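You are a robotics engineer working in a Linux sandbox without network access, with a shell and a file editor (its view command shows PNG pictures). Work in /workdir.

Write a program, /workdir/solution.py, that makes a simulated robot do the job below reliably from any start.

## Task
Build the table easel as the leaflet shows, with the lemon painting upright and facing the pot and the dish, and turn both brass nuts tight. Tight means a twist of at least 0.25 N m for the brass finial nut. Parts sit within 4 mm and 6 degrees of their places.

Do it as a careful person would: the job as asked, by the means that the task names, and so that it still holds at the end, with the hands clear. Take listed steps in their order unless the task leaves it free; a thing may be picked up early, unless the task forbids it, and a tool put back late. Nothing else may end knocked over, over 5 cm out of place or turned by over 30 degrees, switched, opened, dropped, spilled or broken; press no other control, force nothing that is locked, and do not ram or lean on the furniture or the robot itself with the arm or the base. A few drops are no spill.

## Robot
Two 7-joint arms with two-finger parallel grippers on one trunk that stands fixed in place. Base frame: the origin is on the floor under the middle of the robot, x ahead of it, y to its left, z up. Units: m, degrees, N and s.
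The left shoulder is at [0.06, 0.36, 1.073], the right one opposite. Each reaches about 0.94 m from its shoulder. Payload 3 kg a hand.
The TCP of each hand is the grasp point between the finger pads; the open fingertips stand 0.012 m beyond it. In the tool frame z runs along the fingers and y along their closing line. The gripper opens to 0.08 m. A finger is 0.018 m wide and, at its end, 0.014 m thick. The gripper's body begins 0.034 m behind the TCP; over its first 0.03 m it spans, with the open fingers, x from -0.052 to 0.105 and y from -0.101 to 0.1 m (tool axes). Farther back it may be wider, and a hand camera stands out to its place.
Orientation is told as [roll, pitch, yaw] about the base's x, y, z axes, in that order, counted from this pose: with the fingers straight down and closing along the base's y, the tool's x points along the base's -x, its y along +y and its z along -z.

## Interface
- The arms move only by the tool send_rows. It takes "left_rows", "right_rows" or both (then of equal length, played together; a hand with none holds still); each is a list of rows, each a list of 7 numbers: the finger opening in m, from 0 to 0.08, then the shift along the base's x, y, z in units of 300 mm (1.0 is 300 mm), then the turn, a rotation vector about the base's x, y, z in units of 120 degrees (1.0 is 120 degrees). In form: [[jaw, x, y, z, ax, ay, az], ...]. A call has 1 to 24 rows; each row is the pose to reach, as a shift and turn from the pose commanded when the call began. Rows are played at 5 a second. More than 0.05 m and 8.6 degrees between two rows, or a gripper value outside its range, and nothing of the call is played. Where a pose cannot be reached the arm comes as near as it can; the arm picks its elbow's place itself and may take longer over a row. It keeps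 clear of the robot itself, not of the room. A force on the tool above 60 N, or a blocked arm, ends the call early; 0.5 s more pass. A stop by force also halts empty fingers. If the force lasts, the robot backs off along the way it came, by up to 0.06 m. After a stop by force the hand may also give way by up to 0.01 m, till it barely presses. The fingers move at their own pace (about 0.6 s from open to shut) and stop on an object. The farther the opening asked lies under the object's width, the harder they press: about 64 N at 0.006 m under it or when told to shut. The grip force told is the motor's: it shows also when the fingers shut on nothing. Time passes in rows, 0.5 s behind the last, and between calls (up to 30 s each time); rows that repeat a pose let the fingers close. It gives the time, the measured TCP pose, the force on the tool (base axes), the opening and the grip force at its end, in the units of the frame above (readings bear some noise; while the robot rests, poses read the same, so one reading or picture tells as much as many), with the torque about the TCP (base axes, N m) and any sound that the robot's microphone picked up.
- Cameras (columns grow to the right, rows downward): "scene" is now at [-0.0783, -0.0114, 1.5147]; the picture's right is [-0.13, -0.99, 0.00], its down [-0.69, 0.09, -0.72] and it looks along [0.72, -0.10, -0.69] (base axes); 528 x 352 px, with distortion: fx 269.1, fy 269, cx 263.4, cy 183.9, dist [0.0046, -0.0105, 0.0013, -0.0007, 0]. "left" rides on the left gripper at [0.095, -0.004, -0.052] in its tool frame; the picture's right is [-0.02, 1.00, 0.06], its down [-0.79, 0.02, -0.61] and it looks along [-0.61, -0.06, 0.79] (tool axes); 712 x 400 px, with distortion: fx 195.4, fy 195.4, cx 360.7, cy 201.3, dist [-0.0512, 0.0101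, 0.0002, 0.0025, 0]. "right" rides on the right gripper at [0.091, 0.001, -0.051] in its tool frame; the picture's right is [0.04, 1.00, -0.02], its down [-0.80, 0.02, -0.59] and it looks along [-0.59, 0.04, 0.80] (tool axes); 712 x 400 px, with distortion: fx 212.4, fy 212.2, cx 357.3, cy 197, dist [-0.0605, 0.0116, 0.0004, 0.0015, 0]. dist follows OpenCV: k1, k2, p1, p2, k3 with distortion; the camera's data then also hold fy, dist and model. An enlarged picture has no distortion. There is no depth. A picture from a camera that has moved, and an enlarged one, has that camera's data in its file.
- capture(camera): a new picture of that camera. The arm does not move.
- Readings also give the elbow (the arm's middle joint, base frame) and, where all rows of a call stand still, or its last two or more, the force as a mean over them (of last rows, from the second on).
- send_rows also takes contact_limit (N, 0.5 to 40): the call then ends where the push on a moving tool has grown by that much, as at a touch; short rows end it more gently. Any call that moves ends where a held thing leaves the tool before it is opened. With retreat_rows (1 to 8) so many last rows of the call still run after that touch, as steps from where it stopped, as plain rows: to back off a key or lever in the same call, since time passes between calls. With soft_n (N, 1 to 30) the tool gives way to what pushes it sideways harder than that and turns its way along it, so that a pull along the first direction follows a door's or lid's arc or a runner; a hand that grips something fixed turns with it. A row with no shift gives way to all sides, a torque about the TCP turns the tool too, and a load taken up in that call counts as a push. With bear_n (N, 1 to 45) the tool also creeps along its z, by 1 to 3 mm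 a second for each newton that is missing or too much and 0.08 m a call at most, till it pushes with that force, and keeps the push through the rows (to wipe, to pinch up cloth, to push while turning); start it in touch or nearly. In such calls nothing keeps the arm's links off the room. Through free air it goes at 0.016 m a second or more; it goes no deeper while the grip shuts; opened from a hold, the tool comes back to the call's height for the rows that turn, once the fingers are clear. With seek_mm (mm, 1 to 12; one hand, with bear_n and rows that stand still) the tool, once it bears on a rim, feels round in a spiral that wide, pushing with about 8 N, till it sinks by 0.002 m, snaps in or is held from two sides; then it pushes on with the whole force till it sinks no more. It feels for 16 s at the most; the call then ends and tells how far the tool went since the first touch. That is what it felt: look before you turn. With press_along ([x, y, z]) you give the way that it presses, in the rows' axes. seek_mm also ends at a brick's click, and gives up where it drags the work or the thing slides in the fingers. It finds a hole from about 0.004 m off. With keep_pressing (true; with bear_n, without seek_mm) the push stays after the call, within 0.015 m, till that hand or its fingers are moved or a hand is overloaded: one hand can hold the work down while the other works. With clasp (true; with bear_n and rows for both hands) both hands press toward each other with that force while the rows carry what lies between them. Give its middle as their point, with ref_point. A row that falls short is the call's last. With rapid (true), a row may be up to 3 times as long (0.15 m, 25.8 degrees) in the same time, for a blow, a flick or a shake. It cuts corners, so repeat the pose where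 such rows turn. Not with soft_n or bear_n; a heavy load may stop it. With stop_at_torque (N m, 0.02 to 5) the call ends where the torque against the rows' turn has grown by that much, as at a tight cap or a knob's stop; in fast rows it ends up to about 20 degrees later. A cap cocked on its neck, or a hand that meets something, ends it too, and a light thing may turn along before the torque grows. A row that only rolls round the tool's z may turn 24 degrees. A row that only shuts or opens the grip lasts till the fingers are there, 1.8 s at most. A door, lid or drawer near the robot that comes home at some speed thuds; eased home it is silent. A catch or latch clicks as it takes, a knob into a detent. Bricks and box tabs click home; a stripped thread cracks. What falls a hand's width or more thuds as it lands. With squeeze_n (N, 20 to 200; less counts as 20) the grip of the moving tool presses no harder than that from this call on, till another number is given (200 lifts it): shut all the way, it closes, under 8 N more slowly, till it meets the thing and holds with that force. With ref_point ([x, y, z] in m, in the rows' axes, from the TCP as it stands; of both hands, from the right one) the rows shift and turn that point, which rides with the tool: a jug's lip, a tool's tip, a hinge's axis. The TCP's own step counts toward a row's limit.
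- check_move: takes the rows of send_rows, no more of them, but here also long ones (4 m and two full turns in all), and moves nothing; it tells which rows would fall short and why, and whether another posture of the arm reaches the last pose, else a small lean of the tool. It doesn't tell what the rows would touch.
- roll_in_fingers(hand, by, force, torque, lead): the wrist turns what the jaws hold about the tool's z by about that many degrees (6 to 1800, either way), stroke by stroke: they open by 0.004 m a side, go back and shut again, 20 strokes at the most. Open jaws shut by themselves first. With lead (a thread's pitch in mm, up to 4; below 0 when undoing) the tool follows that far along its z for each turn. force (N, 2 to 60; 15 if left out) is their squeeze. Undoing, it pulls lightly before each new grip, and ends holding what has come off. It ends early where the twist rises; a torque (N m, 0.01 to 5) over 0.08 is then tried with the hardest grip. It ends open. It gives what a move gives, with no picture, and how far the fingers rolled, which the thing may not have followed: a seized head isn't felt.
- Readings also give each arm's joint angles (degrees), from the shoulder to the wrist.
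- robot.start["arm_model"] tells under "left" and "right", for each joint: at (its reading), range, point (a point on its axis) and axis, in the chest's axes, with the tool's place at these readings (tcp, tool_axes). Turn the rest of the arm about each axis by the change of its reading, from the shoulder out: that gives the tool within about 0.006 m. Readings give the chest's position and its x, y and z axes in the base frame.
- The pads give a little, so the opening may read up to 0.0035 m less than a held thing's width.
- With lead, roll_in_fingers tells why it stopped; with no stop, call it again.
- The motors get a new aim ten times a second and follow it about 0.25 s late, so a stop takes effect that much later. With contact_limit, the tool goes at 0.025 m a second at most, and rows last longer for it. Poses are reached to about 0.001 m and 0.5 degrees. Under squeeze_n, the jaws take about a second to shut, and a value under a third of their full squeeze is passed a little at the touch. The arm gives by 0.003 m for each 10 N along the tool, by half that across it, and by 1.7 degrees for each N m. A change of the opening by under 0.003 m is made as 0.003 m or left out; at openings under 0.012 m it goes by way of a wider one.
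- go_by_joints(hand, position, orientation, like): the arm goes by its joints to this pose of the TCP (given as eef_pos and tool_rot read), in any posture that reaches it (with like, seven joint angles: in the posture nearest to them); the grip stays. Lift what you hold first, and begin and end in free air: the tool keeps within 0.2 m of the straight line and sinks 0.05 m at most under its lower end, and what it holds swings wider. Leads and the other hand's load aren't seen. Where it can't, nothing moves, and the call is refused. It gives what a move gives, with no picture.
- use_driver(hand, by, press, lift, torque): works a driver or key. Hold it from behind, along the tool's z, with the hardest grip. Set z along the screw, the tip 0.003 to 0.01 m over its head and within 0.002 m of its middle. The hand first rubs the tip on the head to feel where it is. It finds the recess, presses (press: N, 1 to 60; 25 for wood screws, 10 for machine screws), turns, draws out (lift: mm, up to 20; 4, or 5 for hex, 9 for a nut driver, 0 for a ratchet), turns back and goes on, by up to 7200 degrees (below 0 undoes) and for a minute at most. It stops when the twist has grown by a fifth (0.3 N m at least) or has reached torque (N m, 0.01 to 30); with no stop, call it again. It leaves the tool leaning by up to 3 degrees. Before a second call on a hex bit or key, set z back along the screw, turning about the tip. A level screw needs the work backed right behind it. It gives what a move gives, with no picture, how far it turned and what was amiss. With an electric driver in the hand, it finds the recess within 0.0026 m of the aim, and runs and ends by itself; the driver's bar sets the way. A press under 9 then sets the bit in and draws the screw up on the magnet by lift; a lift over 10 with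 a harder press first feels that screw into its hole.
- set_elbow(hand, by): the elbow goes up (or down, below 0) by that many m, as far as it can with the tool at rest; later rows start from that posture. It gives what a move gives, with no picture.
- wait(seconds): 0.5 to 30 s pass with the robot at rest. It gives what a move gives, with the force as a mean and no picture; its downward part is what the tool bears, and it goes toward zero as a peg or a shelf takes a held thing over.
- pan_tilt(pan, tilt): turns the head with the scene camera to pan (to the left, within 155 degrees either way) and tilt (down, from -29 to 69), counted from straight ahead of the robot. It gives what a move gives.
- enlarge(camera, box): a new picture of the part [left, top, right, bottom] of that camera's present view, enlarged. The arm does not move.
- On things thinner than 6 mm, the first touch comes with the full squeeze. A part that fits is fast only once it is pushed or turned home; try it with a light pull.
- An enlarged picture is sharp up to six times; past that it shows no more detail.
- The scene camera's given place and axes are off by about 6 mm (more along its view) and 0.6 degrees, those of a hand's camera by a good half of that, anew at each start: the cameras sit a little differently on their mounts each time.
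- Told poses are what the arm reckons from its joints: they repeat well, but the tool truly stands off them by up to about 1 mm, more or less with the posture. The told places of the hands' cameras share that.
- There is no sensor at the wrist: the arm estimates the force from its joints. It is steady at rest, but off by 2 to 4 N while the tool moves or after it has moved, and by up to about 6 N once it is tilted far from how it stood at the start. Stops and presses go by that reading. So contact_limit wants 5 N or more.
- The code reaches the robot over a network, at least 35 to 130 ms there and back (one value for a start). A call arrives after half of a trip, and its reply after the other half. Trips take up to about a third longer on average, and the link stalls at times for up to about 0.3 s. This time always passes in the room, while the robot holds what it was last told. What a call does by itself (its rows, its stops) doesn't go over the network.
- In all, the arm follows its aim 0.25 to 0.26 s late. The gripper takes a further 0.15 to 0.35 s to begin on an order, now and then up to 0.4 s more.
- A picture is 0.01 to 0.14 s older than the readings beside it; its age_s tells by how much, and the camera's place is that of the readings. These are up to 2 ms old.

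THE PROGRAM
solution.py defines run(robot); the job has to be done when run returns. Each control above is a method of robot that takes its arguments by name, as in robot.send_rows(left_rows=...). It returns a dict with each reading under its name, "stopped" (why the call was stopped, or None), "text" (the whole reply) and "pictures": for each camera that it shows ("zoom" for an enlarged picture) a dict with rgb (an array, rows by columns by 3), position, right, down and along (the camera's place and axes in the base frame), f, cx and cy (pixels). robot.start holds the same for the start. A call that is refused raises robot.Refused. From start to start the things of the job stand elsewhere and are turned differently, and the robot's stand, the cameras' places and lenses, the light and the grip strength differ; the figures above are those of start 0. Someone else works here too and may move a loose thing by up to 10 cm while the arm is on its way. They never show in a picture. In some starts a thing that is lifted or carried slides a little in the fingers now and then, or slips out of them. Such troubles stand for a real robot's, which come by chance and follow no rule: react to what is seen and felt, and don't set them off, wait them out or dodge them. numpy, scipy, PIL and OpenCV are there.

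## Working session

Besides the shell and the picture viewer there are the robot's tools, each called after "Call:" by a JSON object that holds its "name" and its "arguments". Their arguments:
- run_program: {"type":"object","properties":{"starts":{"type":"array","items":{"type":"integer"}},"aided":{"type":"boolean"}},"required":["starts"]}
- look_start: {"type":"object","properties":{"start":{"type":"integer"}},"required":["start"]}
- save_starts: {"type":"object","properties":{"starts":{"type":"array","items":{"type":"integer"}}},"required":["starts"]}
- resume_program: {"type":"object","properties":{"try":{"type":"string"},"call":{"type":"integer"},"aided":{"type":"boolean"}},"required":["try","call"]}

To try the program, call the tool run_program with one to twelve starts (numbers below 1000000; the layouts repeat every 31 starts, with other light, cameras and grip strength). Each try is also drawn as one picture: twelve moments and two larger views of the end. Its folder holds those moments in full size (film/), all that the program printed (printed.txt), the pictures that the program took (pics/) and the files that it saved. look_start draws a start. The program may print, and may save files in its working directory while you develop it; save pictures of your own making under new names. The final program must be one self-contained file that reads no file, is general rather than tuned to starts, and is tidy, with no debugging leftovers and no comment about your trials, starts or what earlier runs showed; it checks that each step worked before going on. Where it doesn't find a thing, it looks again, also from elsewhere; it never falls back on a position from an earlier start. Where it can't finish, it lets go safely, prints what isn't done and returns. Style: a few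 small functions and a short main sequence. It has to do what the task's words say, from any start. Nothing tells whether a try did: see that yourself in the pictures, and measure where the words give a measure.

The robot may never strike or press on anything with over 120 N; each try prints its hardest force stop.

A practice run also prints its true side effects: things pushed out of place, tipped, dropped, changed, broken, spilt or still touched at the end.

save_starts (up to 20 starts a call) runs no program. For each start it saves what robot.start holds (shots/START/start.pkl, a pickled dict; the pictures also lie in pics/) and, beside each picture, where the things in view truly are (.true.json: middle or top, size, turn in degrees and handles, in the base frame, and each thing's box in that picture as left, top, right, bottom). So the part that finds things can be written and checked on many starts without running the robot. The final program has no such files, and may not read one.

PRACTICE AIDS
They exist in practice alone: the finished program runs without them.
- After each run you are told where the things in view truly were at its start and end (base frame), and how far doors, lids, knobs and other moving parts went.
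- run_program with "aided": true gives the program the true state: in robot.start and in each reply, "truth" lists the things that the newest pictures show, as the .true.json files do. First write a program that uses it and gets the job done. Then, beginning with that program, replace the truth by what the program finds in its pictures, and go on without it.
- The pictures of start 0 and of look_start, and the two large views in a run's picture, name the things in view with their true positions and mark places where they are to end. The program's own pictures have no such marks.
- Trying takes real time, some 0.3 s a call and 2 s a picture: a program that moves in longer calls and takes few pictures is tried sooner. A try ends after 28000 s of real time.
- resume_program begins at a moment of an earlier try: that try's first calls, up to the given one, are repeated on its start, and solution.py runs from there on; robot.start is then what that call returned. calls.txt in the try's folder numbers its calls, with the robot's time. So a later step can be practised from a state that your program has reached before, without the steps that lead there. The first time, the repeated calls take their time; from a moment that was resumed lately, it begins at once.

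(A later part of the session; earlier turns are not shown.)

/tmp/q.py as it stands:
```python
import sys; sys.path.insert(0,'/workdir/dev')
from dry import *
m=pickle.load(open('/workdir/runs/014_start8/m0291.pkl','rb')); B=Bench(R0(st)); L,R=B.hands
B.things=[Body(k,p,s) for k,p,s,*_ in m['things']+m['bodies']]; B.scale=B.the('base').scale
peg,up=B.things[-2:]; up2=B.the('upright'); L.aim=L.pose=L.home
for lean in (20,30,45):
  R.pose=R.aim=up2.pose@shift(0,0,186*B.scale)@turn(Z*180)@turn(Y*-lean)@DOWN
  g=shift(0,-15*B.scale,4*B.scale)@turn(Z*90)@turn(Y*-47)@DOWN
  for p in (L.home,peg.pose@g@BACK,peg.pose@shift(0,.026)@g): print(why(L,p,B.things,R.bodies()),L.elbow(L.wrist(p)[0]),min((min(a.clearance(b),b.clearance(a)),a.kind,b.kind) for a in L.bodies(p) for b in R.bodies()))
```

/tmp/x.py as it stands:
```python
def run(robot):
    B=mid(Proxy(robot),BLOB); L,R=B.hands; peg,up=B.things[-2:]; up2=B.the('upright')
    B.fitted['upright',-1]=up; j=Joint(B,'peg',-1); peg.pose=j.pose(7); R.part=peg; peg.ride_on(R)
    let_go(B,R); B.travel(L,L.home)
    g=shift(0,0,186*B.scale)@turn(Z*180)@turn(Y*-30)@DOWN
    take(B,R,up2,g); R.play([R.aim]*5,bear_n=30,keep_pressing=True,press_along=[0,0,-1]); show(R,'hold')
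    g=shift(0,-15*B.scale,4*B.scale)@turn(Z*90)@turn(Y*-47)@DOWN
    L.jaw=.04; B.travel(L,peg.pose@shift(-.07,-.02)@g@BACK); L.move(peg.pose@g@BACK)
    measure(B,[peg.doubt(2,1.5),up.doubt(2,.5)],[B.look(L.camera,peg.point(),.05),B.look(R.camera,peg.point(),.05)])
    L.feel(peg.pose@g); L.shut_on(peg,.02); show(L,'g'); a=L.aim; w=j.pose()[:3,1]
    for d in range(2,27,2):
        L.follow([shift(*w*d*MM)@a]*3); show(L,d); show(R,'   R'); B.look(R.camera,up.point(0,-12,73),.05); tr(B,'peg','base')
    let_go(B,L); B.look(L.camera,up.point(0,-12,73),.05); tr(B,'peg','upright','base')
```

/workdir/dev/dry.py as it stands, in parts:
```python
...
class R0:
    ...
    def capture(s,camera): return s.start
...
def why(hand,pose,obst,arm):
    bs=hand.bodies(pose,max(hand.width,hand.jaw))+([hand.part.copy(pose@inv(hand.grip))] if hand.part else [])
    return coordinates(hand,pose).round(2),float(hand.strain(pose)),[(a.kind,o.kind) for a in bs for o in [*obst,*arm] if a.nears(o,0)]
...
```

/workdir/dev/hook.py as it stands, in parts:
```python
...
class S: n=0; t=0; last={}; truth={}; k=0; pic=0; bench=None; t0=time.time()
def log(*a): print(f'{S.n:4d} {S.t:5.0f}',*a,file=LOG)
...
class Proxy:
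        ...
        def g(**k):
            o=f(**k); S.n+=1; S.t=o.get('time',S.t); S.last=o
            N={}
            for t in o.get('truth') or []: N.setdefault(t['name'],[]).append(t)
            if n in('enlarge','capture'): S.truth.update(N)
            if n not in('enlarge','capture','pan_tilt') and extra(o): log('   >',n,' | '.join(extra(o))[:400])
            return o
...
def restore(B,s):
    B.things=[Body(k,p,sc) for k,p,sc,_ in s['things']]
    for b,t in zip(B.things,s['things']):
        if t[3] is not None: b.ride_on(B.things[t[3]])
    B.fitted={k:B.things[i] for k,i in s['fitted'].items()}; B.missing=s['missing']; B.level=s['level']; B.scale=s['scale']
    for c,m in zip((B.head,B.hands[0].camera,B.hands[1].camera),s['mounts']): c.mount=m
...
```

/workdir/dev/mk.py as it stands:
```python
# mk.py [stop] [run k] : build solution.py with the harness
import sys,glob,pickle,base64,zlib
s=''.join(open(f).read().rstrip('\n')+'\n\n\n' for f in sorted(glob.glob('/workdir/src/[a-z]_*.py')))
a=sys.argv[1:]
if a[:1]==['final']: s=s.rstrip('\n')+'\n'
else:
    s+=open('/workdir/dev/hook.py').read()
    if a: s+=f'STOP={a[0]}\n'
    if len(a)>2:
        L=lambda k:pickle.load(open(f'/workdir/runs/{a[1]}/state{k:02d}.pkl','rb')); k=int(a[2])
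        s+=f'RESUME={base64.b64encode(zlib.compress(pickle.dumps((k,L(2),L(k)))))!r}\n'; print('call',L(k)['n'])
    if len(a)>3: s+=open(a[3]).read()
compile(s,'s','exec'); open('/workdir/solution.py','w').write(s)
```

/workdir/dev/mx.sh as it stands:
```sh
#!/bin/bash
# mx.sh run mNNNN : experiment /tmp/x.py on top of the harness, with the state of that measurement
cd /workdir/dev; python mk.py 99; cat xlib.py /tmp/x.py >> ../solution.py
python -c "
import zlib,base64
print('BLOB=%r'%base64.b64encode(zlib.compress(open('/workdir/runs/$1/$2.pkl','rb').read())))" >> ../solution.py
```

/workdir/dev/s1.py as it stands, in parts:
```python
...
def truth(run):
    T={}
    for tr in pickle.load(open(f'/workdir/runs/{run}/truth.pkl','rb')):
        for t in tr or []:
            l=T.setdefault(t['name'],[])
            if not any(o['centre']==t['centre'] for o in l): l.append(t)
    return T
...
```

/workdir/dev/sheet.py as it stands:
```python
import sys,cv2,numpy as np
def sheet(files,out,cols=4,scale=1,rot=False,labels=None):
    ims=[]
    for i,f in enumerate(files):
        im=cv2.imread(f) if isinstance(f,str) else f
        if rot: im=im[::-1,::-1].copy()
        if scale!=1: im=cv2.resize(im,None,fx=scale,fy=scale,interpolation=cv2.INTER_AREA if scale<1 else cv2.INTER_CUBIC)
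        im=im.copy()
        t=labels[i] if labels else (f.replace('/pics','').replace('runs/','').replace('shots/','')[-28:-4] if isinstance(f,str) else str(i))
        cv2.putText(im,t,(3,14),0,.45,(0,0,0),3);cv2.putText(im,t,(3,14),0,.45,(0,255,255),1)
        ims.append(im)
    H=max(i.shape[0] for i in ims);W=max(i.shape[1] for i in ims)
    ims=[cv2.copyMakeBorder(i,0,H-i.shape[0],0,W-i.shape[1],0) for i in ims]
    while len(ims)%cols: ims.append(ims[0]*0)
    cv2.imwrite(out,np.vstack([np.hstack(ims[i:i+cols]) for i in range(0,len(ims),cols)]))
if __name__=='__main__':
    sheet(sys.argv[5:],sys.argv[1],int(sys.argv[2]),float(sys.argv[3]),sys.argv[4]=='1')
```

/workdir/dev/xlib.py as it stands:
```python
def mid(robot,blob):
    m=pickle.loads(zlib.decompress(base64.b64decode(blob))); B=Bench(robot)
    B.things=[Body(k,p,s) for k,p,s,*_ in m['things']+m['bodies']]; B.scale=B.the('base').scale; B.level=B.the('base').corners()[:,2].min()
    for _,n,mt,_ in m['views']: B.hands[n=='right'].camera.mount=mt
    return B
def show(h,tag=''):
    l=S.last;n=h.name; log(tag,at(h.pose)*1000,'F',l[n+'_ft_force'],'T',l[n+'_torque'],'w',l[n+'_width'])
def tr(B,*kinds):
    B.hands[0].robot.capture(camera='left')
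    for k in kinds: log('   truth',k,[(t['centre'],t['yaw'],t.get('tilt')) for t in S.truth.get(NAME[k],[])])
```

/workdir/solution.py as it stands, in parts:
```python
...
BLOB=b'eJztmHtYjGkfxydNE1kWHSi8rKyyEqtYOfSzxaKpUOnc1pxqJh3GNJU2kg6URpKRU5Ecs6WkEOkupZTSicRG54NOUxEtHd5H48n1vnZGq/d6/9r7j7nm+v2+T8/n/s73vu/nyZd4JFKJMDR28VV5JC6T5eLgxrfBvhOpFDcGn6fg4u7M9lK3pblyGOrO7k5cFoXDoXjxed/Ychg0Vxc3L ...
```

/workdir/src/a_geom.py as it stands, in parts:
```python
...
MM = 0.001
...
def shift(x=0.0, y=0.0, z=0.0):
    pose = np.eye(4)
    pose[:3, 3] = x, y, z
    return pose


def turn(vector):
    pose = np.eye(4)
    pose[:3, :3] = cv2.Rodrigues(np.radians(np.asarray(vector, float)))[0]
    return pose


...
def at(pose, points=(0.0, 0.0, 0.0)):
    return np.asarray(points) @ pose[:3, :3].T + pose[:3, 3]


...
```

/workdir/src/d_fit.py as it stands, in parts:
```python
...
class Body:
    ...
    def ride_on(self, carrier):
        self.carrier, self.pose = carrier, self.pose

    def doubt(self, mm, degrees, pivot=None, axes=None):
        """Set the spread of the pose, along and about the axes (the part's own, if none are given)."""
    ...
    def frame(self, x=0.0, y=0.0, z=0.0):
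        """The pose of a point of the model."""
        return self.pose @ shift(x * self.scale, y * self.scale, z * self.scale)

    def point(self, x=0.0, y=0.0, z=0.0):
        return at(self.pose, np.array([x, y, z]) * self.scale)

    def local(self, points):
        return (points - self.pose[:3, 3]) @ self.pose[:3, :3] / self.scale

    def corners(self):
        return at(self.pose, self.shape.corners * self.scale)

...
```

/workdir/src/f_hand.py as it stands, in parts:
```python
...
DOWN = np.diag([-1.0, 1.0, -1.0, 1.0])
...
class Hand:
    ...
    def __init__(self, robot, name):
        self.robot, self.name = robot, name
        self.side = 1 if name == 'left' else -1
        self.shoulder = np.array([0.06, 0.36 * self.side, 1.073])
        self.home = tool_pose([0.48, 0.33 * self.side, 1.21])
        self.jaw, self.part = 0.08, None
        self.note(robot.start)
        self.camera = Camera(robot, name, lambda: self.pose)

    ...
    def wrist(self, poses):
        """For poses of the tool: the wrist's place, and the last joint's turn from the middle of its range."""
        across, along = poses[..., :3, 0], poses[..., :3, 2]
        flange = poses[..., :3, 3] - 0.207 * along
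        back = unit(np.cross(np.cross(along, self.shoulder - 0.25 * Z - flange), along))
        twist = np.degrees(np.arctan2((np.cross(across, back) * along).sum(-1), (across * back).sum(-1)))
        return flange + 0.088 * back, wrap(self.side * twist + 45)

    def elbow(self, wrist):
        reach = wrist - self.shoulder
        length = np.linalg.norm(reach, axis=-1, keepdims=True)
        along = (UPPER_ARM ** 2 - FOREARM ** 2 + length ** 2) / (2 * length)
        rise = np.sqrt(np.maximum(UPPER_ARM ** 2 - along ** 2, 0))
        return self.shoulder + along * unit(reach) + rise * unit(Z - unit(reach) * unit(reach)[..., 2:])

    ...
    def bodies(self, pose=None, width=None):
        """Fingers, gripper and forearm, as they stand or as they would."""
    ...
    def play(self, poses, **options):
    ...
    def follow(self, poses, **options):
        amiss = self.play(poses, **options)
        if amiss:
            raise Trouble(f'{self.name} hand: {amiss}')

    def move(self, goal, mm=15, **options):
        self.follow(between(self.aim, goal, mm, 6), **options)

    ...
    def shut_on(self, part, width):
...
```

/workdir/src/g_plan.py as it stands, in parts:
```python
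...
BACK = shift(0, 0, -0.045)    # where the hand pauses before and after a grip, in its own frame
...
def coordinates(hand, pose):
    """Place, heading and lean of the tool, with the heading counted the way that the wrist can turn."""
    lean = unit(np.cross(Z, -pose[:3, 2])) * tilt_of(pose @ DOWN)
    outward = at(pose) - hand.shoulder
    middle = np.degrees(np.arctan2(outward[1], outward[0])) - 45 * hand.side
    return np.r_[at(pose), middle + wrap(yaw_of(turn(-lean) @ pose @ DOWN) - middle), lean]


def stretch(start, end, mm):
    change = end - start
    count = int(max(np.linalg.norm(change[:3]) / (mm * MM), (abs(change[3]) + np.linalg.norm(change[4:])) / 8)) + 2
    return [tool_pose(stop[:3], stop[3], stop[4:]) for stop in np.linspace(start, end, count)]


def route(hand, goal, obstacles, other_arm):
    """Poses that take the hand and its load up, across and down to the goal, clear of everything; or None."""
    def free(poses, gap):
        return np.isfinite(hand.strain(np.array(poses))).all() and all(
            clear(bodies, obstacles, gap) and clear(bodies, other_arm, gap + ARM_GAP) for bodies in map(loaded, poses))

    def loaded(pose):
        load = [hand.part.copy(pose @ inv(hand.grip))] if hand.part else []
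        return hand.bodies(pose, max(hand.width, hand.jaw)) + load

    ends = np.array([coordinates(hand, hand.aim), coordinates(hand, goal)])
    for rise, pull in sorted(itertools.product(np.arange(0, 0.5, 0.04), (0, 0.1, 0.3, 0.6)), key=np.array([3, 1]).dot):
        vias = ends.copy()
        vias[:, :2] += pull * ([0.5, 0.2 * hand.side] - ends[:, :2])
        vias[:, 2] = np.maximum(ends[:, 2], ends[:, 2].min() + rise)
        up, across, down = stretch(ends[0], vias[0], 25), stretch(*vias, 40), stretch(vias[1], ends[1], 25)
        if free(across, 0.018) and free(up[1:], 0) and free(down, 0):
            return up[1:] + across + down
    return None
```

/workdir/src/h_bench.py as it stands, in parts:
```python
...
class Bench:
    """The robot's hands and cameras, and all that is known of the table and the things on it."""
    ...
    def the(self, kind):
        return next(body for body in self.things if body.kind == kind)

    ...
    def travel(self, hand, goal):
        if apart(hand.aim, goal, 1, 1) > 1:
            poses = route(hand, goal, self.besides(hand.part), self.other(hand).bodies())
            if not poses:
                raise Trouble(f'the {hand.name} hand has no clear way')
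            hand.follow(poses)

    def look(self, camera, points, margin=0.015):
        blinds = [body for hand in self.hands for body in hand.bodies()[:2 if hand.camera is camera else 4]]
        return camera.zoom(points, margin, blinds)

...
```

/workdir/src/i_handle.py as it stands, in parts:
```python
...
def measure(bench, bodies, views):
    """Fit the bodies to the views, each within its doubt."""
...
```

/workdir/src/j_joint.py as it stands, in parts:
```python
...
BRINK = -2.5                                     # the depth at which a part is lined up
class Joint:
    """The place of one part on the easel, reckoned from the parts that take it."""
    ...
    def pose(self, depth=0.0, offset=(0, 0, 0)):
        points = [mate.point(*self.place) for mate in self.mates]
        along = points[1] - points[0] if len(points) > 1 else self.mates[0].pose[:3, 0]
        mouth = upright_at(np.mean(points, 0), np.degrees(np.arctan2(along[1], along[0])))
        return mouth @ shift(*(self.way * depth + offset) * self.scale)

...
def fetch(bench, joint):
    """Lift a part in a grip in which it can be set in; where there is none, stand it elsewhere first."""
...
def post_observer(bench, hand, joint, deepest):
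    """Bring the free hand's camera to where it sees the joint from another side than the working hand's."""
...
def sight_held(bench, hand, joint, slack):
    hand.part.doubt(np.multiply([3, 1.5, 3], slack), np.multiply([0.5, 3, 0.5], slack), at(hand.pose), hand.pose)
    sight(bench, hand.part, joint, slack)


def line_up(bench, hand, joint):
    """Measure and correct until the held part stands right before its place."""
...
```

```bash
cd /workdir/dev && cat >> /tmp/q.py <<'E'
print('---')
for p in stretch(coordinates(L,L.home),coordinates(L,shift(0,0,.04)@peg.pose@g@BACK),40): print(why(L,p,B.things,R.bodies()),L.elbow(L.wrist(p)[0])*1000)
E
python /tmp/q.py | sed -n '/---/,$p'
```

```text
---
(array([ 0.48,  0.33,  1.21,  0.  ,  0.  , -0.  ,  0.  ]), 0.04771404194993721, []) [   1.08  364.21 1394.21]
(array([ 0.49,  0.31,  1.18, -1.46, -1.19, -4.11,  0.  ]), 0.07326773157697099, []) [  -0.92  367.02 1393.79]
(array([ 0.5 ,  0.28,  1.15, -2.93, -2.39, -8.22,  0.  ]), inf, []) [   2.09  369.44 1394.29]
(array([  0.51,   0.26,   1.12,  -4.39,  -3.58, -12.34,   0.  ]), inf, []) [  10.75  370.52 1395.69]
(array([  0.52,   0.23,   1.1 ,  -5.85,  -4.77, -16.45,   0.  ]), inf, []) [  25.62  369.15 1397.66]
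(array([  0.53,   0.21,   1.07,  -7.31,  -5.97, -20.56,   0.  ]), 0.5718078993908596, []) [  46.94  364.17 1399.31]
(array([  0.55,   0.19,   1.04,  -8.78,  -7.16, -24.67,   0.  ]), 0.7973088680063933, []) [  74.41  354.62 1399.24]
(array([  0.56,   0.16,   1.01, -10.24,  -8.35, -28.79,   0.  ]), 1.0636297521661298, []) [ 106.89  340.03 1395.6 ]
(array([  0.57,   0.14,   0.98, -11.7 ,  -9.55, -32.9 ,   0.  ]), 1.370983132003392, []) [ 142.4   320.71 1386.58]
(array([  0.58,   0.12,   0.95, -13.16, -10.74, -37.01,   0.  ]), 1.7196081771377016, []) [ 178.4   297.83 1370.97]
(array([  0.59,   0.09,   0.93, -14.63, -11.93, -41.12,   0.  ]), 2.1097995090949335, []) [ 212.45  273.15 1348.47]
(array([  0.6 ,   0.07,   0.9 , -16.09, -13.13, -45.24,   0.  ]), 2.541946575299927, []) [ 242.72  248.64 1319.74]
```

```bash
cd /workdir/dev && sed -i 's/\[0.48, 0.33 \* self.side, 1.21\]/[0.54, 0.33 * self.side, 1.18]/' ../src/f_hand.py && sed -i 's/pull \* (\[0.5, 0.2 \* hand.side\]/pull * ([0.54, 0.24 * hand.side]/' ../src/g_plan.py && cat >> /tmp/q.py <<'E'
R.pose=R.aim=up2.pose@shift(0,0,186*B.scale)@turn(Z*180)@turn(Y*-30)@DOWN
L.jaw=.04; B.travel(L,peg.pose@g@BACK); print('ok')
E
python /tmp/q.py | tail -1; sed -i 's/B.travel(L,peg.pose@shift(-.07,-.02)@g@BACK)/B.travel(L,peg.pose@g@BACK)/' /tmp/x.py && ./mx.sh 014_start8 m0291
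```

```text
ok
```

Call:
{"name": "resume_program", "arguments": {"try": "014_start8", "call": 292, "aided": true}}

```text
start 8: the program ran to its end; ended at 441 s after 63 calls; force stops 0; side effects: easel post is still touched; picture: runs/020_start8/film.png
truly, at the start (base frame, m): easel base middle [0.744, -0.038, 0.759], turned -88.0 degrees; easel upright middle [0.75, -0.23, 0.859], turned 68.0 degrees; easel brace middle [0.697, -0.208, 0.79], turned -112.0 degrees; ledge peg middle [0.596, -0.292, 0.75], turned 33.0 degrees; easel upright middle [0.729, -0.281, 0.859], turned -21.0 degrees; easel brace middle [0.676, -0.259, 0.79], turned -112.0 degrees; ledge peg middle [0.566, -0.228, 0.75], turned -74.0 degrees; easel ledge middle [0.772, 0.132, 0.754], turned -9.0 degrees; lemon painting middle [0.618, 0.243, 0.793], turned 118.0 degrees; dark clamp bar middle [0.828, 0.204, 0.753], turned -7.0 degrees; easel head rail middle [0.837, 0.295, 0.752], turned -7.0 degrees; blue water pot middle [0.648, -0.351, 0.766], turned -1.0 degrees; white paint dish middle [0.882, -0.363, 0.755], turned 11.0 degrees; brass finial nut middle [0.549, -0.311, 0.752], turned -60.0 degrees; brass finial nut middle [0.558, -0.157, 0.752], turned -98.0 degrees; parts block middle [0.709, -0.243, 0.761], turned -112.0 degrees
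truly, at the end (base frame, m): easel base middle [0.648, -0.018, 0.759], turned -109.0 degrees; easel upright middle [0.646, -0.097, 0.859], turned 72.0 degrees; easel brace middle [0.68, -0.108, 0.787], turned -109.0 degrees; ledge peg middle [0.596, -0.292, 0.75], turned 33.0 degrees; easel upright middle [0.696, 0.044, 0.859], turned 71.0 degrees; easel brace middle [0.73, 0.032, 0.787], turned -110.0 degrees; ledge peg middle [0.673, 0.051, 0.822], turned -105.0 degrees; easel ledge middle [0.772, 0.132, 0.754], turned -9.0 degrees; lemon painting middle [0.618, 0.243, 0.793], turned 118.0 degrees; dark clamp bar middle [0.828, 0.204, 0.753], turned -7.0 degrees; easel head rail middle [0.837, 0.295, 0.752], turned -7.0 degrees; blue water pot middle [0.648, -0.351, 0.766], turned -1.0 degrees; white paint dish middle [0.882, -0.363, 0.755], turned 11.0 degrees; brass finial nut middle [0.549, -0.311, 0.752], turned -60.0 degrees; brass finial nut middle [0.522, -0.38, 0.752], turned -143.0 degrees; slotted block middle [0.618, 0.243, 0.756], turned -62.0 degrees
```

```bash
cd /workdir/runs/020_start8 && cut -c1-200 log.txt | sed 's/(\[0.596, -0.292, 0.75\], 33.0, 0)//' | cut -c11- | grep -v '^    R'; tail -3 printed.txt; F=($(ls pics/*zoom.png)); python ../../dev/sheet.py /tmp/s.jpg 3 .6 1 ${F[1]} ${F[2]} ${F[5]} ${F[9]} ${F[15]} ${F[16]}
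```

```text
   meas | upr [ 1.3  0.2 -0.   0.5 -0.4 -0.3] a91T[-0.6 -0.6  1.7]t0
   feel right False short [0.4 1.1 0.1] F [0.8, 1.7, 1.3]
  grip right upright 16.0/16.0 [  1.2   0.  185.8] [75.4 29.2 -7.7  0. ] 63.9
 hold [ 643.4 -101.8  937.7] F [-3.2, 3.9, 30.0] T [-0.36, 0.25, -0.08] w 0.016
   meas | peg [ 1.5 -1.1  0.4 -1.4 -2.6 -1.5] a84,49T[ 3.7 -2.   1.9]t2 | upr [ 5.  -1.6  1.5  0.1  0.5  0.3] a93,0T[ 4.  -1.6  1.6]t0
    > send_rows left hand out of reach, approached as far as the arm can: row 18 (row 18: joint 6 at its end (1 is at the shoulder); short by 0.003 m and 1.0 degrees)
   feel left True short [  8.9  -2.7 -10. ] F [-0.5, -2.2, -2.5]
  grip left peg 18.2/20.0 [  0.4 -24.3  14.9] [-16.9 -14.3 -46.7   0. ] 64.3
 g [632.7  58.9 837.4] F [-0.4, -2.0, -2.7] T [0.14, -0.34, 0.23] w 0.0182
 2 [634.1  58.  837.5] F [-2.4, -1.8, -2.1] T [0.12, -0.37, 0.25] w 0.0182
    truth peg [, ([0.657, 0.052, 0.823], -105.0, 2)]
    truth base [([0.639, -0.02, 0.759], -105.0, 0)]
 4 [634.9  58.1 837.7] F [-6.3, 0.4, -1.0] T [0.11, -0.39, 0.23] w 0.0182
    truth peg [, ([0.658, 0.052, 0.823], -105.0, 2)]
    truth base [([0.639, -0.02, 0.759], -105.0, 0)]
 6 [635.5  57.5 837.9] F [-9.0, 1.1, -0.5] T [0.09, -0.33, 0.22] w 0.0182
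    truth peg [, ([0.658, 0.052, 0.823], -105.0, 2)]
    truth base [([0.639, -0.02, 0.759], -105.0, 0)]
 8 [636.5  57.4 837.8] F [-10.4, 1.1, -0.8] T [0.07, -0.37, 0.23] w 0.0182
    truth peg [, ([0.659, 0.051, 0.823], -105.0, 2)]
    truth base [([0.639, -0.02, 0.759], -105.0, 0)]
 10 [637.7  57.1 837.7] F [-12.3, 1.1, -0.1] T [0.12, -0.33, 0.28] w 0.0182
    truth peg [, ([0.66, 0.051, 0.823], -105.0, 2)]
    truth base [([0.639, -0.02, 0.759], -105.0, 0)]
 12 [639.2  56.9 837.9] F [-14.6, 2.0, 0.3] T [0.03, -0.23, 0.27] w 0.0182
    truth peg [, ([0.662, 0.051, 0.823], -105.0, 2)]
    truth base [([0.639, -0.02, 0.759], -105.0, 0)]
 14 [641.3  56.4 837.2] F [-13.9, 2.6, -1.1] T [0.13, -0.27, 0.28] w 0.0182
    truth peg [, ([0.664, 0.05, 0.823], -105.0, 3)]
    truth base [([0.64, -0.02, 0.759], -106.0, 0)]
 16 [643.   55.9 837. ] F [-14.8, 3.0, -0.9] T [0.03, -0.32, 0.26] w 0.0182
    truth peg [, ([0.666, 0.05, 0.823], -105.0, 3)]
    truth base [([0.642, -0.019, 0.759], -107.0, 0)]
 18 [645.4  55.6 837.2] F [-13.4, 2.1, -2.0] T [0.13, -0.22, 0.34] w 0.0182
    truth peg [, ([0.668, 0.05, 0.823], -105.0, 3)]
    truth base [([0.643, -0.019, 0.759], -107.0, 0)]
 20 [647.1  55.7 837.2] F [-13.7, 1.8, -1.5] T [0.16, -0.19, 0.38] w 0.0182
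    truth peg [, ([0.67, 0.05, 0.823], -105.0, 3)]
    truth base [([0.644, -0.019, 0.759], -108.0, 0)]
 22 [648.9  55.5 837. ] F [-14.7, 1.9, -1.7] T [0.19, -0.18, 0.37] w 0.0182
    truth peg [, ([0.672, 0.049, 0.823], -105.0, 3)]
    truth base [([0.645, -0.018, 0.759], -108.0, 0)]
 24 [650.8  54.8 837.2] F [-15.2, 3.6, -1.2] T [0.14, -0.16, 0.42] w 0.0182
    truth peg [, ([0.673, 0.049, 0.823], -105.0, 4)]
    truth base [([0.646, -0.018, 0.759], -109.0, 0)]
 26 [652.7  54.6 837.1] F [-16.2, 4.6, -0.9] T [0.06, -0.24, 0.33] w 0.0182
    truth peg [, ([0.675, 0.049, 0.823], -105.0, 4)]
    truth base [([0.647, -0.018, 0.759], -109.0, 0)]
    truth peg [, ([0.673, 0.051, 0.822], -105.0, 6)]
    truth upright [([0.646, -0.097, 0.859], 72.0, 0), ([0.696, 0.044, 0.859], 71.0, 0)]
    truth base [([0.648, -0.018, 0.759], -109.0, 0)]
```

View /tmp/s.jpg

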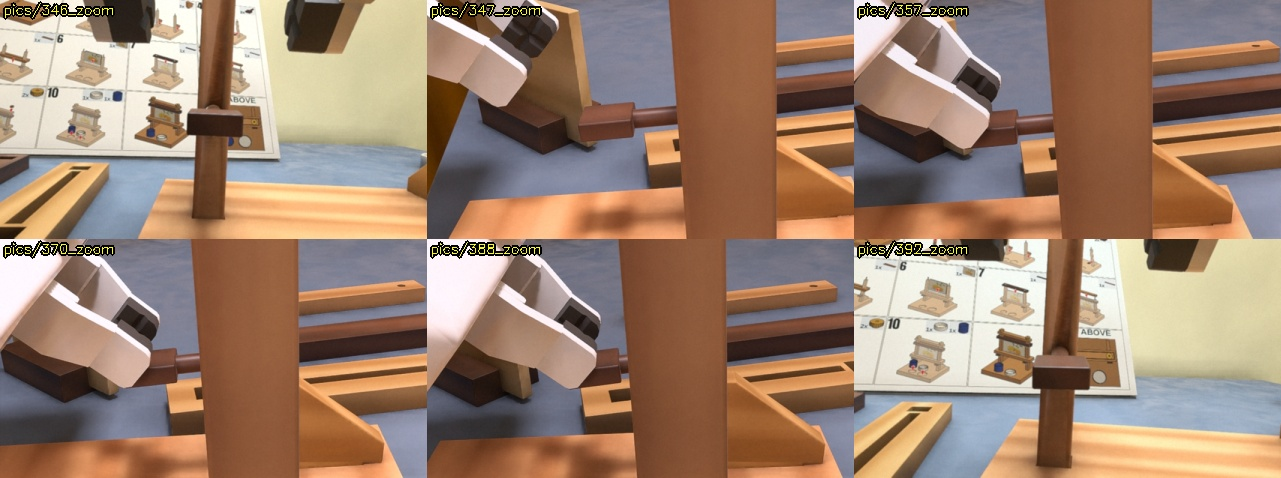

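```bash
cd /workdir/dev && cat > /tmp/x.py <<'E'
def run(robot):
    B=Bench(Proxy(robot)); restore(B,pickle.loads(zlib.decompress(base64.b64decode(BLOB)))); L,R=B.hands
    for h in B.hands: h.move(h.home,30)
    base=B.the('base'); up,ul=B.fitted['upright',1],B.fitted['upright',-1]
    for h,u in ((L,ul),(R,up)):
        B.travel(h,u.frame(0,-60,150)@turn(Z*90)@turn(Y*-20)@DOWN)
        v=[B.look(h.camera,u.point(0,0,z),.035) for z in (73,21)]+[B.look(h.camera,base.corners())]
        u.ride_on(None); measure(B,[base.doubt(2,[0,0,.5]),u.doubt(2,.5)],v); log('foot',base.local(u.point())); B.travel(h,h.home)
    j=Joint(B,'peg',1); h=fetch(B,j); peg=h.part
    B.travel(h,j.pose(0,j.wait)@h.grip); post_observer(B,h,j,11); sight_held(B,h,j,1); h.move(j.pose(BRINK)@h.grip); line_up(B,h,j)
    g=shift(0,0,186*B.scale)@turn(Y*-30)@DOWN
    L.jaw=.05; B.travel(L,ul.pose@g@BACK); L.move(ul.pose@g,8); L.shut_on(ul,.016); L.play([L.aim]*5,bear_n=42,keep_pressing=True,press_along=[0,0,-1]); show(L,'hold')
    a=h.aim; w=j.pose()[:3,1]
    def go(d,z=0):
        h.follow([shift(*(w*d+Z*z)*MM)@a]*3); l=S.last; F=np.array(l['right_ft_force'])@j.pose()[:3,:3]; T=np.array(l['right_torque'])@j.pose()[:3,:3]
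        B.look(L.camera,up.point(0,-12,73),.05); h.robot.capture(camera='left')
        P=min(S.truth['ledge peg'],key=lambda t:-t['centre'][2]); U=min(S.truth['easel upright'],key=lambda t:t['centre'][1])
        log(d,z,'got',(at(h.pose)-at(a))@j.pose()[:3,:3]*1e3,'F',F,'T',T*1e3,'rel',(np.array(P['centre'])-U['centre'])@j.pose()[:3,:3]*1e3,P['yaw'],P['tilt'],U['yaw'],U['tilt'])
    for d in range(0,15,2): go(d)
    for z in (1,0,-1,0): go(14,z)
    for d in range(16,25,2): go(d)
    for z in (1,0,-1,0): go(24,z)
    for d in range(22,8,-2): go(d)
E
./mx.sh 014_start8 state08
```

```text
(no output)
```

Call:
{"name": "resume_program", "arguments": {"try": "014_start8", "call": 265, "aided": true}}

```text
start 8: the program ran to its end; ended at 436 s after 117 calls; force stops 0; side effects: easel post is still touched; easel peg is still touched; picture: runs/021_start8/film.png
truly, at the start (base frame, m): easel base middle [0.744, -0.038, 0.759], turned -88.0 degrees; easel upright middle [0.75, -0.23, 0.859], turned 68.0 degrees; easel brace middle [0.697, -0.208, 0.79], turned -112.0 degrees; ledge peg middle [0.596, -0.292, 0.75], turned 33.0 degrees; easel upright middle [0.729, -0.281, 0.859], turned -21.0 degrees; easel brace middle [0.676, -0.259, 0.79], turned -112.0 degrees; ledge peg middle [0.566, -0.228, 0.75], turned -74.0 degrees; easel ledge middle [0.772, 0.132, 0.754], turned -9.0 degrees; lemon painting middle [0.618, 0.243, 0.793], turned 118.0 degrees; dark clamp bar middle [0.828, 0.204, 0.753], turned -7.0 degrees; easel head rail middle [0.837, 0.295, 0.752], turned -7.0 degrees; blue water pot middle [0.648, -0.351, 0.766], turned -1.0 degrees; white paint dish middle [0.882, -0.363, 0.755], turned 11.0 degrees; brass finial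 nut middle [0.549, -0.311, 0.752], turned -60.0 degrees; brass finial nut middle [0.558, -0.157, 0.752], turned -98.0 degrees; parts block middle [0.709, -0.243, 0.761], turned -112.0 degrees
truly, at the end (base frame, m): easel base middle [0.64, -0.021, 0.759], turned -104.0 degrees; easel upright middle [0.641, -0.098, 0.859], turned 76.0 degrees; easel brace middle [0.68, -0.109, 0.787], turned -104.0 degrees; ledge peg middle [0.596, -0.292, 0.75], turned 33.0 degrees; easel upright middle [0.685, 0.045, 0.859], turned 76.0 degrees; easel brace middle [0.718, 0.036, 0.787], turned -104.0 degrees; ledge peg middle [0.621, -0.093, 0.823], turned -103.0 degrees; easel ledge middle [0.772, 0.132, 0.754], turned -9.0 degrees; lemon painting middle [0.618, 0.243, 0.793], turned 118.0 degrees; dark clamp bar middle [0.828, 0.204, 0.753], turned -7.0 degrees; easel head rail middle [0.837, 0.295, 0.752], turned -7.0 degrees; blue water pot middle [0.648, -0.351, 0.766], turned -1.0 degrees; white paint dish middle [0.882, -0.363, 0.755], turned 11.0 degrees; brass finial nut middle [0.549, -0.311, 0.752], turned -60.0 degrees; parts block middle [0.709, -0.243, 0.761], turned -112.0 degrees; slotted block middle [0.618, 0.243, 0.756], turned -62.0 degrees
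```

```bash
cd /workdir/runs/021_start8 && cut -c1-200 log.txt | cut -c11- ; tail -3 printed.txt; ls m*.jpg
```

```text
   meas | bas [ 1.1 -1.   0.7 -0.  -0.  -0.1] a100,100,98T[ 0.3 -0.4  0.6]t0 | upr [ 3.  -1.3 -0.6  0.5  0.5 -0.4] a96,95,87T[ 3.  -0.9 -0.4]t0
 foot [-75.1  27.  -21.8]
   meas | bas [-0.3  1.  -0.2 -0.  -0.  -0. ] a100,88,86T[0.  0.7 0.4]t0 | upr [ 2.   0.3 -2.4  0.2 -0.3 -0.3] a93,100,95T[ 1.7 -0.7  0. ]t0
 foot [ 75.3  27.1 -21.7]
   meas | peg [0.9 0.5 0.  0.  0.  0. ] a89T[-0.3 -0.2  0.4]t0
   feel right False short [-0.8  0.4  0. ] F [0.1, 0.3, 0.5]
  grip right peg 18.7/19.9 [  0.5 -14.3  11.8] [ 15.4   9.5 -33.7   0. ] 64.0
   meas | peg [-0.7 -0.1  1.   0.5  0.2 -0. ] a100,89T[-0.6  0.   1.3]t0 | upr [-1.6  0.9  0.2  0.1  0.1  0.8] a100,100T[0.2 0.  0.2]t0
   meas | peg [ 0.3  0.1 -0.6 -0.  -0.   0.1] a97,82T[-0.1  0.1  1.4]t0 | upr [ 0.1 -0.1  0.  -0.  -0.   0.1] a95,100T[0.3 0.  0.2]t0
  grip left upright 16.0/16.0 [ -0.3  -0.1 186.2] [-105.   -28.5    8.4    0. ] 63.8
 hold [685.3  44.  935.3] F [-9.9, 1.1, 40.9] T [0.47, 0.78, 0.31] w 0.016
 0 0 got [0.3 0.2 0.6] F [-0.5 -0.4 -0.9] T [185.2 127.3 -90. ] rel [  0. -34. -36.] -103.0 0 76.0 0
 2 0 got [-0.3  2.4  0.3] F [ 0.6  1.6 -1.1] T [123.5 338.8  30. ] rel [ -0.5 -32.  -37. ] -103.0 0 76.0 0
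 4 0 got [-0.3  4.   0.4] F [-0.2 -0.6  0.4] T [158.4 110.5 -40. ] rel [ -0.2 -33.  -36. ] -103.0 0 75.0 2
 6 0 got [-0.6  4.9  0.8] F [ 1.6 -3.9 -0.1] T [202.8 224.2 -20. ] rel [ -1.4 -32.2 -36. ] -103.0 0 75.0 2
 8 0 got [-0.5  5.8  1.3] F [ 0.4 -6.   0.1] T [199.3  69.  -90. ] rel [ -0.5 -32.  -36. ] -103.0 0 75.0 3
 10 0 got [-0.5  8.2  1.3] F [ 1.6 -6.2  2.1] T [ 64.6 242.1 -90. ] rel [  0.3 -30.8 -36. ] -103.0 0 75.0 3
 12 0 got [-0.8  8.8  1.3] F [ 1.8 -8.7  1.5] T [168.9 236.6 -80. ] rel [  0.  -29.8 -36. ] -103.0 0 75.0 3
 14 0 got [-0.3  9.9  1.2] F [  0.2 -10.    3.7] T [105.3 159.4 -30. ] rel [  0.8 -28.6 -35. ] -103.0 0 75.0 3
 14 1 got [-0.7 10.4  1.3] F [-0.  -9.6  2.1] T [ 126.6   71.9 -230. ] rel [  0.  -29.8 -35. ] -103.0 0 75.0 3
 14 0 got [-0.5 10.3  1.2] F [-1.2 -9.5  3.8] T [ 180.7  188.  -230. ] rel [  1.  -29.6 -36. ] -103.0 0 75.0 3
 14 -1 got [-0.6 10.4  1.1] F [ 0.1 -9.4  5.4] T [ 212.   144.1 -230. ] rel [  1.  -29.6 -36. ] -103.0 1 75.0 3
 14 0 got [-0.3 10.4  1.1] F [-1.  -9.6  3.6] T [ 182.8  137.1 -210. ] rel [  0.8 -28.6 -36. ] -103.0 0 75.0 3
 16 0 got [-0.7 11.2  1.3] F [  0.9 -13.    3.5] T [ 298.6   41.7 -160. ] rel [  0.8 -28.6 -35. ] -103.0 0 75.0 3
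 18 0 got [-1.2 12.7  1.6] F [  2.5 -13.2   3.1] T [  47.3  186.4 -310. ] rel [  0.8 -28.6 -35. ] -103.0 0 75.0 4
 20 0 got [-0.9 13.8  1.8] F [  0.9 -15.5   3. ] T [ -83.7  175.2 -270. ] rel [  0.3 -26.7 -35. ] -103.0 0 75.0 4
 22 0 got [-0.8 15.5  1.7] F [  1.7 -15.9   3.4] T [ -16.5   68.  -270. ] rel [  1.3 -26.4 -35. ] -103.0 0 75.0 4
 24 0 got [-0.9 17.2  1.6] F [  2.1 -15.9   3.2] T [ -96.4  100.1 -220. ] rel [  0.8 -24.5 -35. ] -103.0 0 76.0 4
 24 1 got [-0.8 17.6  1.7] F [  1.3 -14.7   1.3] T [-130.2  112.4 -220. ] rel [  0.8 -24.5 -35. ] -103.0 0 76.0 4
 24 0 got [-0.8 17.9  1.5] F [  1.4 -15.5   3.2] T [ -94.    90.4 -230. ] rel [  0.8 -24.5 -35. ] -103.0 0 76.0 4
 24 -1 got [-1.1 18.   1.4] F [  3.2 -15.7   4.8] T [ -31.2   43.9 -260. ] rel [  0.6 -23.5 -35. ] -104.0 1 76.0 4
 24 0 got [-1.  18.2  1.5] F [  2.1 -15.5   3. ] T [ -43.1   92.4 -240. ] rel [  0.8 -24.5 -35. ] -103.0 0 76.0 4
 22 0 got [-0.9 17.9  1.3] F [  1.8 -11.2   2.3] T [ -33.3   94.8 -230. ] rel [  0.8 -24.5 -35. ] -103.0 1 76.0 4
 20 0 got [-0.6 17.6  1.1] F [ 0.  -6.8  2. ] T [  27.3   99.3 -180. ] rel [  0.6 -23.5 -36. ] -103.0 1 76.0 3
 18 0 got [-0.7 16.9  1.1] F [ 1.  -3.6  2.8] T [ 124.8  164.1 -140. ] rel [  0.6 -23.5 -36. ] -103.0 1 76.0 3
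 16 0 got [-0.2 15.7  1. ] F [0.7 2.1 2.9] T [ -30.2  208.8 -200. ] rel [  0.3 -22.6 -36. ] -103.0 1 76.0 2
 14 0 got [ 0.6 14.4  0.6] F [0.6 2.  0.2] T [  -1.8   92.2 -310. ] rel [ -0.9 -21.8 -36. ] -103.0 1 76.0 0
 12 0 got [-0.3 12.9  0.4] F [0.8 5.7 0.8] T [-195.4  168.6 -140. ] rel [  0.8 -20.4 -36. ] -103.0 1 76.0 1
 10 0 got [ 0.  11.6  0.6] F [ 0.8  7.9 -0.6] T [ -75.9  269.7 -170. ] rel [ -0.1 -20.6 -36. ] -103.0 1 76.0 2
m0010.jpg
m0015.jpg
m0018.jpg
m0026.jpg
m0029.jpg
```

```bash
cd /workdir/runs/014_start8 && sed -n '/== 3/,/== 7/p' log.txt | grep -v "send_rows stopped" | sed 's/  */ /g' | cut -c1-210
```

```text
 54 116 == 3 fit upright -1 real 129 cpu 18
 58 120 meas | upr [ 0.6 2.2 0. 0.5 0. -1. ] a86T[0.5 1. 0.8]t0
 60 127 feel right False short [ 0.2 -0.2 -0.2] F [-0.7, -0.6, 1.1]
 61 128 grip right upright 16.0/16.0 [ 0.2 -0.1 186.2] [69.1 0.3 -0. 0. ] 63.9
 66 140 meas | upr [ 1.1 -2.4 0.9 -0.7 -0.3 -0.5] a76,86T[-0.7 0.3 1.4]t0
 72 142 meas | upr [-0.8 -0.1 -0.7 0.2 0.2 0.1] a84,89,82,79T[-0.4 -0.2 0.6]t0 | bas [-0.4 -0.7 1.1 -0. 0. -0.2] a83,0,100,99T[-0.1 -0.1 0.2]t0
 77 143 meas | upr [ 0.5 0.2 -0.3 0. 0. 0.2] a86,92,80,82T[-0.8 -0.4 0.9]t0 | bas [ 0.1 -0.1 0.1 0. -0. 0.1] a84,0,99,100T[-0. -0.2 0.3]t0
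 82 145 meas | upr [-0.3 -1. -0.5 -0.2 -0.2 0.2] a85,82,62,70T[-0.8 -0.8 0.4]t0 | bas [-0.1 -0.1 0.1 -0. 0. -0. ] a88,0,94,99T[-0.2 -0.3 0.3]t0
 87 146 meas | upr [-0.5 0.8 0.4 0.2 0.1 0.1] a70,69,76,84T[-1. -0.4 -0.1]t0 | bas [-0. 0.1 0. 0. -0. 0. ] a80,0,100,100T[-0.2 -0.2 0.4]t0
 92 147 meas | upr [ 0.2 0.1 0.2 -0.1 -0. 0. ] a66,73,80,89T[-0.4 -0.5 1. ]t0 | bas [ 0.2 0. 0. 0. -0. 0. ] a82,0,100,100T[-0.1 -0.1 0.4]t0
 97 148 meas | upr [ 0. 0.1 -0.1 0. 0.1 0. ] a64,69,81,81T[-0.4 0.1 0.2]t0 | bas [ 0.1 -0. 0.1 -0. 0. -0. ] a79,0,97,99T[ 0. -0.2 0.5]t0
 99 151 feel right True short [ -0.1 0. -24.5] F [0.3, 0.8, 0.6]
 99 151 advance upright from [-0.3 0.4 2.9 0. 0. -0.1] to 26 got 1.3
 104 152 meas | upr [-0.1 0.1 -0.1 0.1 0. -0. ] a68,65,76,79T[-0.6 -0.5 0.3]t0 | bas [-0.1 0.3 -0. -0. 0. -0. ] a85,0,99,99T[-0. 0.2 0.5]t0
 109 154 meas | upr [ 0.6 -1.6 -0.9 -0.3 -0.2 0. ] a71,92,65,70T[ 0.4 -1.3 -1. ]t0 | bas [ 0.1 -0.4 -0.1 0. -0. 0. ] a82,0,100,99T[ 0. -0.3 0.4]t0
 114 155 meas | upr [-0.4 1.2 -3.2 0. 0.1 0. ] a71,80,59,73T[-0.3 -0.6 -4.2]t0 | bas [-0.1 0.1 0. -0. 0. -0. ] a83,0,100,99T[-0.1 -0.1 0.4]t0
 119 156 meas | upr [-0. 0. -4. 0.1 0.1 -0.2] a56,85,58,76T[-0.5 -0.1 -7.3]t0 | bas [ 0.1 -0.1 -0.3 -0. 0. -0. ] a88,0,100,99T[ 0. -0.2 0.1]t0
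 120 160 feel right False short [0.2 0.3 0.2] F [0.8, 0.8, 2.1]
 120 160 advance upright from [-0.1 0.2 -0.6 -0. 0. -0.2] to 26 got 26.9
 126 163 meas | upr [-0.1 0.3 0.8 -0.1 -0.1 -0.4] a71,84,79,86T[ 0.1 -0.4 1.1]t0 | bas [-0.1 0.3 0.3 0. -0. 0. ] a83,100,100,99T[-0.1 0.1 0.4]t0
 126 163 DONE ('upright', -1) [-75. 25.2 -20.5 0.5 -0.1 -0.4]
 126 163 == 4 fit upright 1 real 224 cpu 22
 132 177 meas | upr [ 1. 2.9 0. 0.5 -0.2 -0.3] a96T[0.7 2.1 0.7]t0
 134 183 feel right False short [-0.2 0.2 0.2] F [-0.9, 1.1, 2.7]
 135 185 grip right upright 16.0/16.0 [ 0.1 0.2 185.9] [68.6 0.4 0. -0. ] 64.3
 140 195 meas | upr [-2.8 -1.3 0.8 -0.1 0.6 0.2] a84,87T[ 0.2 -0.3 0.9]t1
 146 197 meas | upr [-0. 0.8 -0.8 0. 0. 0.4] a95,97,98,100T[-0.7 -0.1 0.5]t0 | bas [ 0.7 0.1 0.1 0. -0. 0. ] a91,0,95,99T[0.2 0.6 0.4]t0
 151 198 meas | upr [-0.1 -0.2 -1.4 -0. 0. 0.1] a97,100,96,99T[-0.6 0.4 -0.6]t0 | bas [-0. -0. 0. 0. -0. 0.] a78,0,95,100T[0.2 0.6 0.5]t0
 156 199 meas | upr [ 0.1 0.1 -2.4 -0.1 -0.1 0.3] a56,100,96,99T[-0.7 -0.2 -3.2]t0 | bas [ 0. 0.1 -0.1 -0. 0. -0. ] a93,0,95,99T[0.2 0.7 0.4]t0
 161 201 meas | upr [-0. -0.1 -2.2 0.1 0.1 0.1] a94,100,92,99T[-0.4 0.5 -5.7]t0 | bas [ 0.1 -0.3 -0.1 0. -0. 0. ] a62,0,94,98T[0.3 0.5 0.3]t0
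 162 204 feel right False short [-0. 0.2 -0.2] F [0.8, 0.3, 1.9]
 162 204 advance upright from [ 0.2 -0.3 0.1 -0. 0.1 0.3] to 26 got 25.4
 168 208 meas | upr [-0.4 0.5 1.5 0.1 0.1 0.5] a70,100,98,98T[-0.3 -0.1 1.7]t0 | bas [-0. 0.2 0. 0. -0. 0. ] a89,0,96,100T[0.3 0.7 0.3]t0
 168 208 DONE ('upright', 1) [ 75.2 24.7 -19.5 0.3 -0.1 0.4]
 168 208 == 5 fit brace -1 real 289 cpu 24
 175 222 meas | bra [ 0.4 -0.4 0. 0. 0. -0.2] a95T[-0.3 -0.6 1.4]t0
 177 228 feel right False short [ 0.2 0.6 -0.1] F [1.4, 1.9, 3.2]
 178 230 grip right brace 11.0/12.0 [ 0.6 18.2 17.4] [158. 7.4 18.8 -0. ] 63.9
 183 240 meas | bra [-1.1 -0.3 0.1 -0.8 0. -0.3] a80,76T[ 0.3 -0.5 1.3]t1
 187 242 meas | bra [0.4 0.1 0.8 0.2 0. 0.1] a73,88T[0.2 0.1 1.2]t2 | bas [ 0.2 -0.6 0.4 -0. 0. -0.1] a84,85T[-0.3 -0. 0.7]t0
 190 243 meas | bra [-0.1 0.1 -0.1 -0.1 -0.1 -0.2] a70,83T[-0.5 -0.4 1.7]t1 | bas [-0.3 0.2 0. 0. -0. 0. ] a80,88T[-0.6 0.2 0.8]t0
 193 244 meas | bra [-0.1 -0.2 0.1 0.1 -0. 0. ] a74,80T[-0.5 -0.3 1.8]t1 | bas [ 0. -0.2 0.1 -0. 0. -0. ] a83,86T[-0.5 0.1 0.9]t0
 196 246 meas | bra [ 0.1 0.4 -0. -0.2 0. 0. ] a69,70T[-0.3 -0.2 1.1]t1 | bas [ 0.1 0.2 0. -0. 0. -0. ] a84,88T[-0.4 0.3 0.9]t0
 199 247 meas | bra [ 0.1 -0.3 0. 0.1 0.2 -0. ] a68,81T[-0.5 -0.7 1.8]t1 | bas [ 0. 0.1 -0.2 -0. 0. -0. ] a81,88T[-0.4 0.4 0.8]t0
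 202 248 meas | bra [-0.2 -0. 0. -0. -0.1 -0. ] a73,80T[-0.1 -0. 1.4]t1 | bas [-0.2 -0.2 0.1 0. -0. 0. ] a81,88T[-0.6 0.1 0.9]t0
 204 252 feel right True short [ 0.2 0. -5.4] F [0.4, 2.8, 2.1]
 204 252 advance brace from [-0. 0.2 1.8 0.1 -0.1 -0.3] to 15 got 9.2
 208 255 meas | bra [ 0.5 -0. 0.2 0.1 -0.1 -0.2] a63,96T[-0.7 0.2 0.7]t0 | bas [ 0. 0.2 -0.2 0. -0. 0.1] a85,94T[-0.5 0.3 0.6]t0
 208 255 DONE ('brace', -1) [-75. 61.6 0.5 0.4 -0. -0.3]
 208 255 == 6 fit brace 1 real 347 cpu 25
 216 273 meas | bra [ 0.5 -0.3 0. 0. 0. -0.2] a96T[-0.1 -0.3 1.7]t0
 218 280 feel right False short [ 0.6 -0. -0.1] F [0.4, 1.2, 0.2]
 219 281 grip right brace 11.0/12.0 [ 0.2 17.6 17.3] [158.1 7.6 18.6 -0. ] 63.8
 224 294 meas | bra [-0.9 -0.8 0.6 -0.3 -0.6 0.2] a91,86T[-0.4 -0.8 1.9]t1
 228 296 meas | bra [-0.3 1.5 -0.3 0. -0.1 0.1] a68,85T[-1.5 0.5 1.4]t1 | bas [ 0.9 0.1 0.3 -0. 0. -0.6] a95,88T[0.2 0.7 0.9]t0
 231 298 meas | bra [ 0.5 -0.7 0.2 0.3 -0.1 -0.3] a70,86T[-0.3 -0.5 1.4]t1 | bas [-0. -0.5 0.2 0. -0. 0.3] a90,52T[0.2 0.2 1.1]t0
 232 299 feel right True short [ -0.2 0.2 -14.4] F [0.5, 1.5, 0.0]
 232 299 advance brace from [-0.3 -0.1 3. 0. 0.2 -0.4] to 15 got 0.4
 235 300 meas | bra [-0.5 0.8 -0.3 -0. -0. -0. ] a70,86T[-0.8 0.2 1.3]t0 | bas [-0.3 0.4 -0.2 -0. 0. -0.2] a78,91T[-0.1 0.6 0.9]t0
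 238 301 meas | bra [ 0.7 -0.9 0.3 0.2 0. -0.2] a63,79T[ 0.1 -0.4 1.4]t0 | bas [ 0.6 -0.6 0.3 0. -0. 0.2] a74,53T[0.5 0.1 1.2]t0
 241 302 meas | bra [-0.1 -0.3 -0.2 -0.1 0.2 0.2] a77,81T[-0.9 -1.2 1.3]t0 | bas [-0.3 -0.2 -0.3 -0. 0. -0.1] a77,57T[ 0.2 -0.1 0.9]t0
 244 303 meas | bra [-0.1 0.5 -0. -0. -0.2 -0.1] a70,86T[-0.9 -0.2 1.8]t0 | bas [-0.2 0.7 -0.3 -0. 0. -0.3] a86,86T[-0. 0.6 0.6]t0
 245 306 feel right True short [-0. 0.4 -5.8] F [1.9, 0.9, 2.6]
 245 306 advance brace from [-0.3 0.1 1.9 0.1 0.1 0.5] to 15 got 8.8
 249 309 meas | bra [-0.2 1.1 0.2 1.2 0.6 0.2] a83,94T[-1.3 1.5 0.2]t0 | bas [-0.2 0.1 0.2 0. -0. 0.4] a97,74T[-0.2 0.7 0.8]t0
 249 309 DONE ('brace', 1) [74.9 59.6 0. -0.9 0.2 -0.3]
 249 309 == 7 slide_base real 414 cpu 28
```

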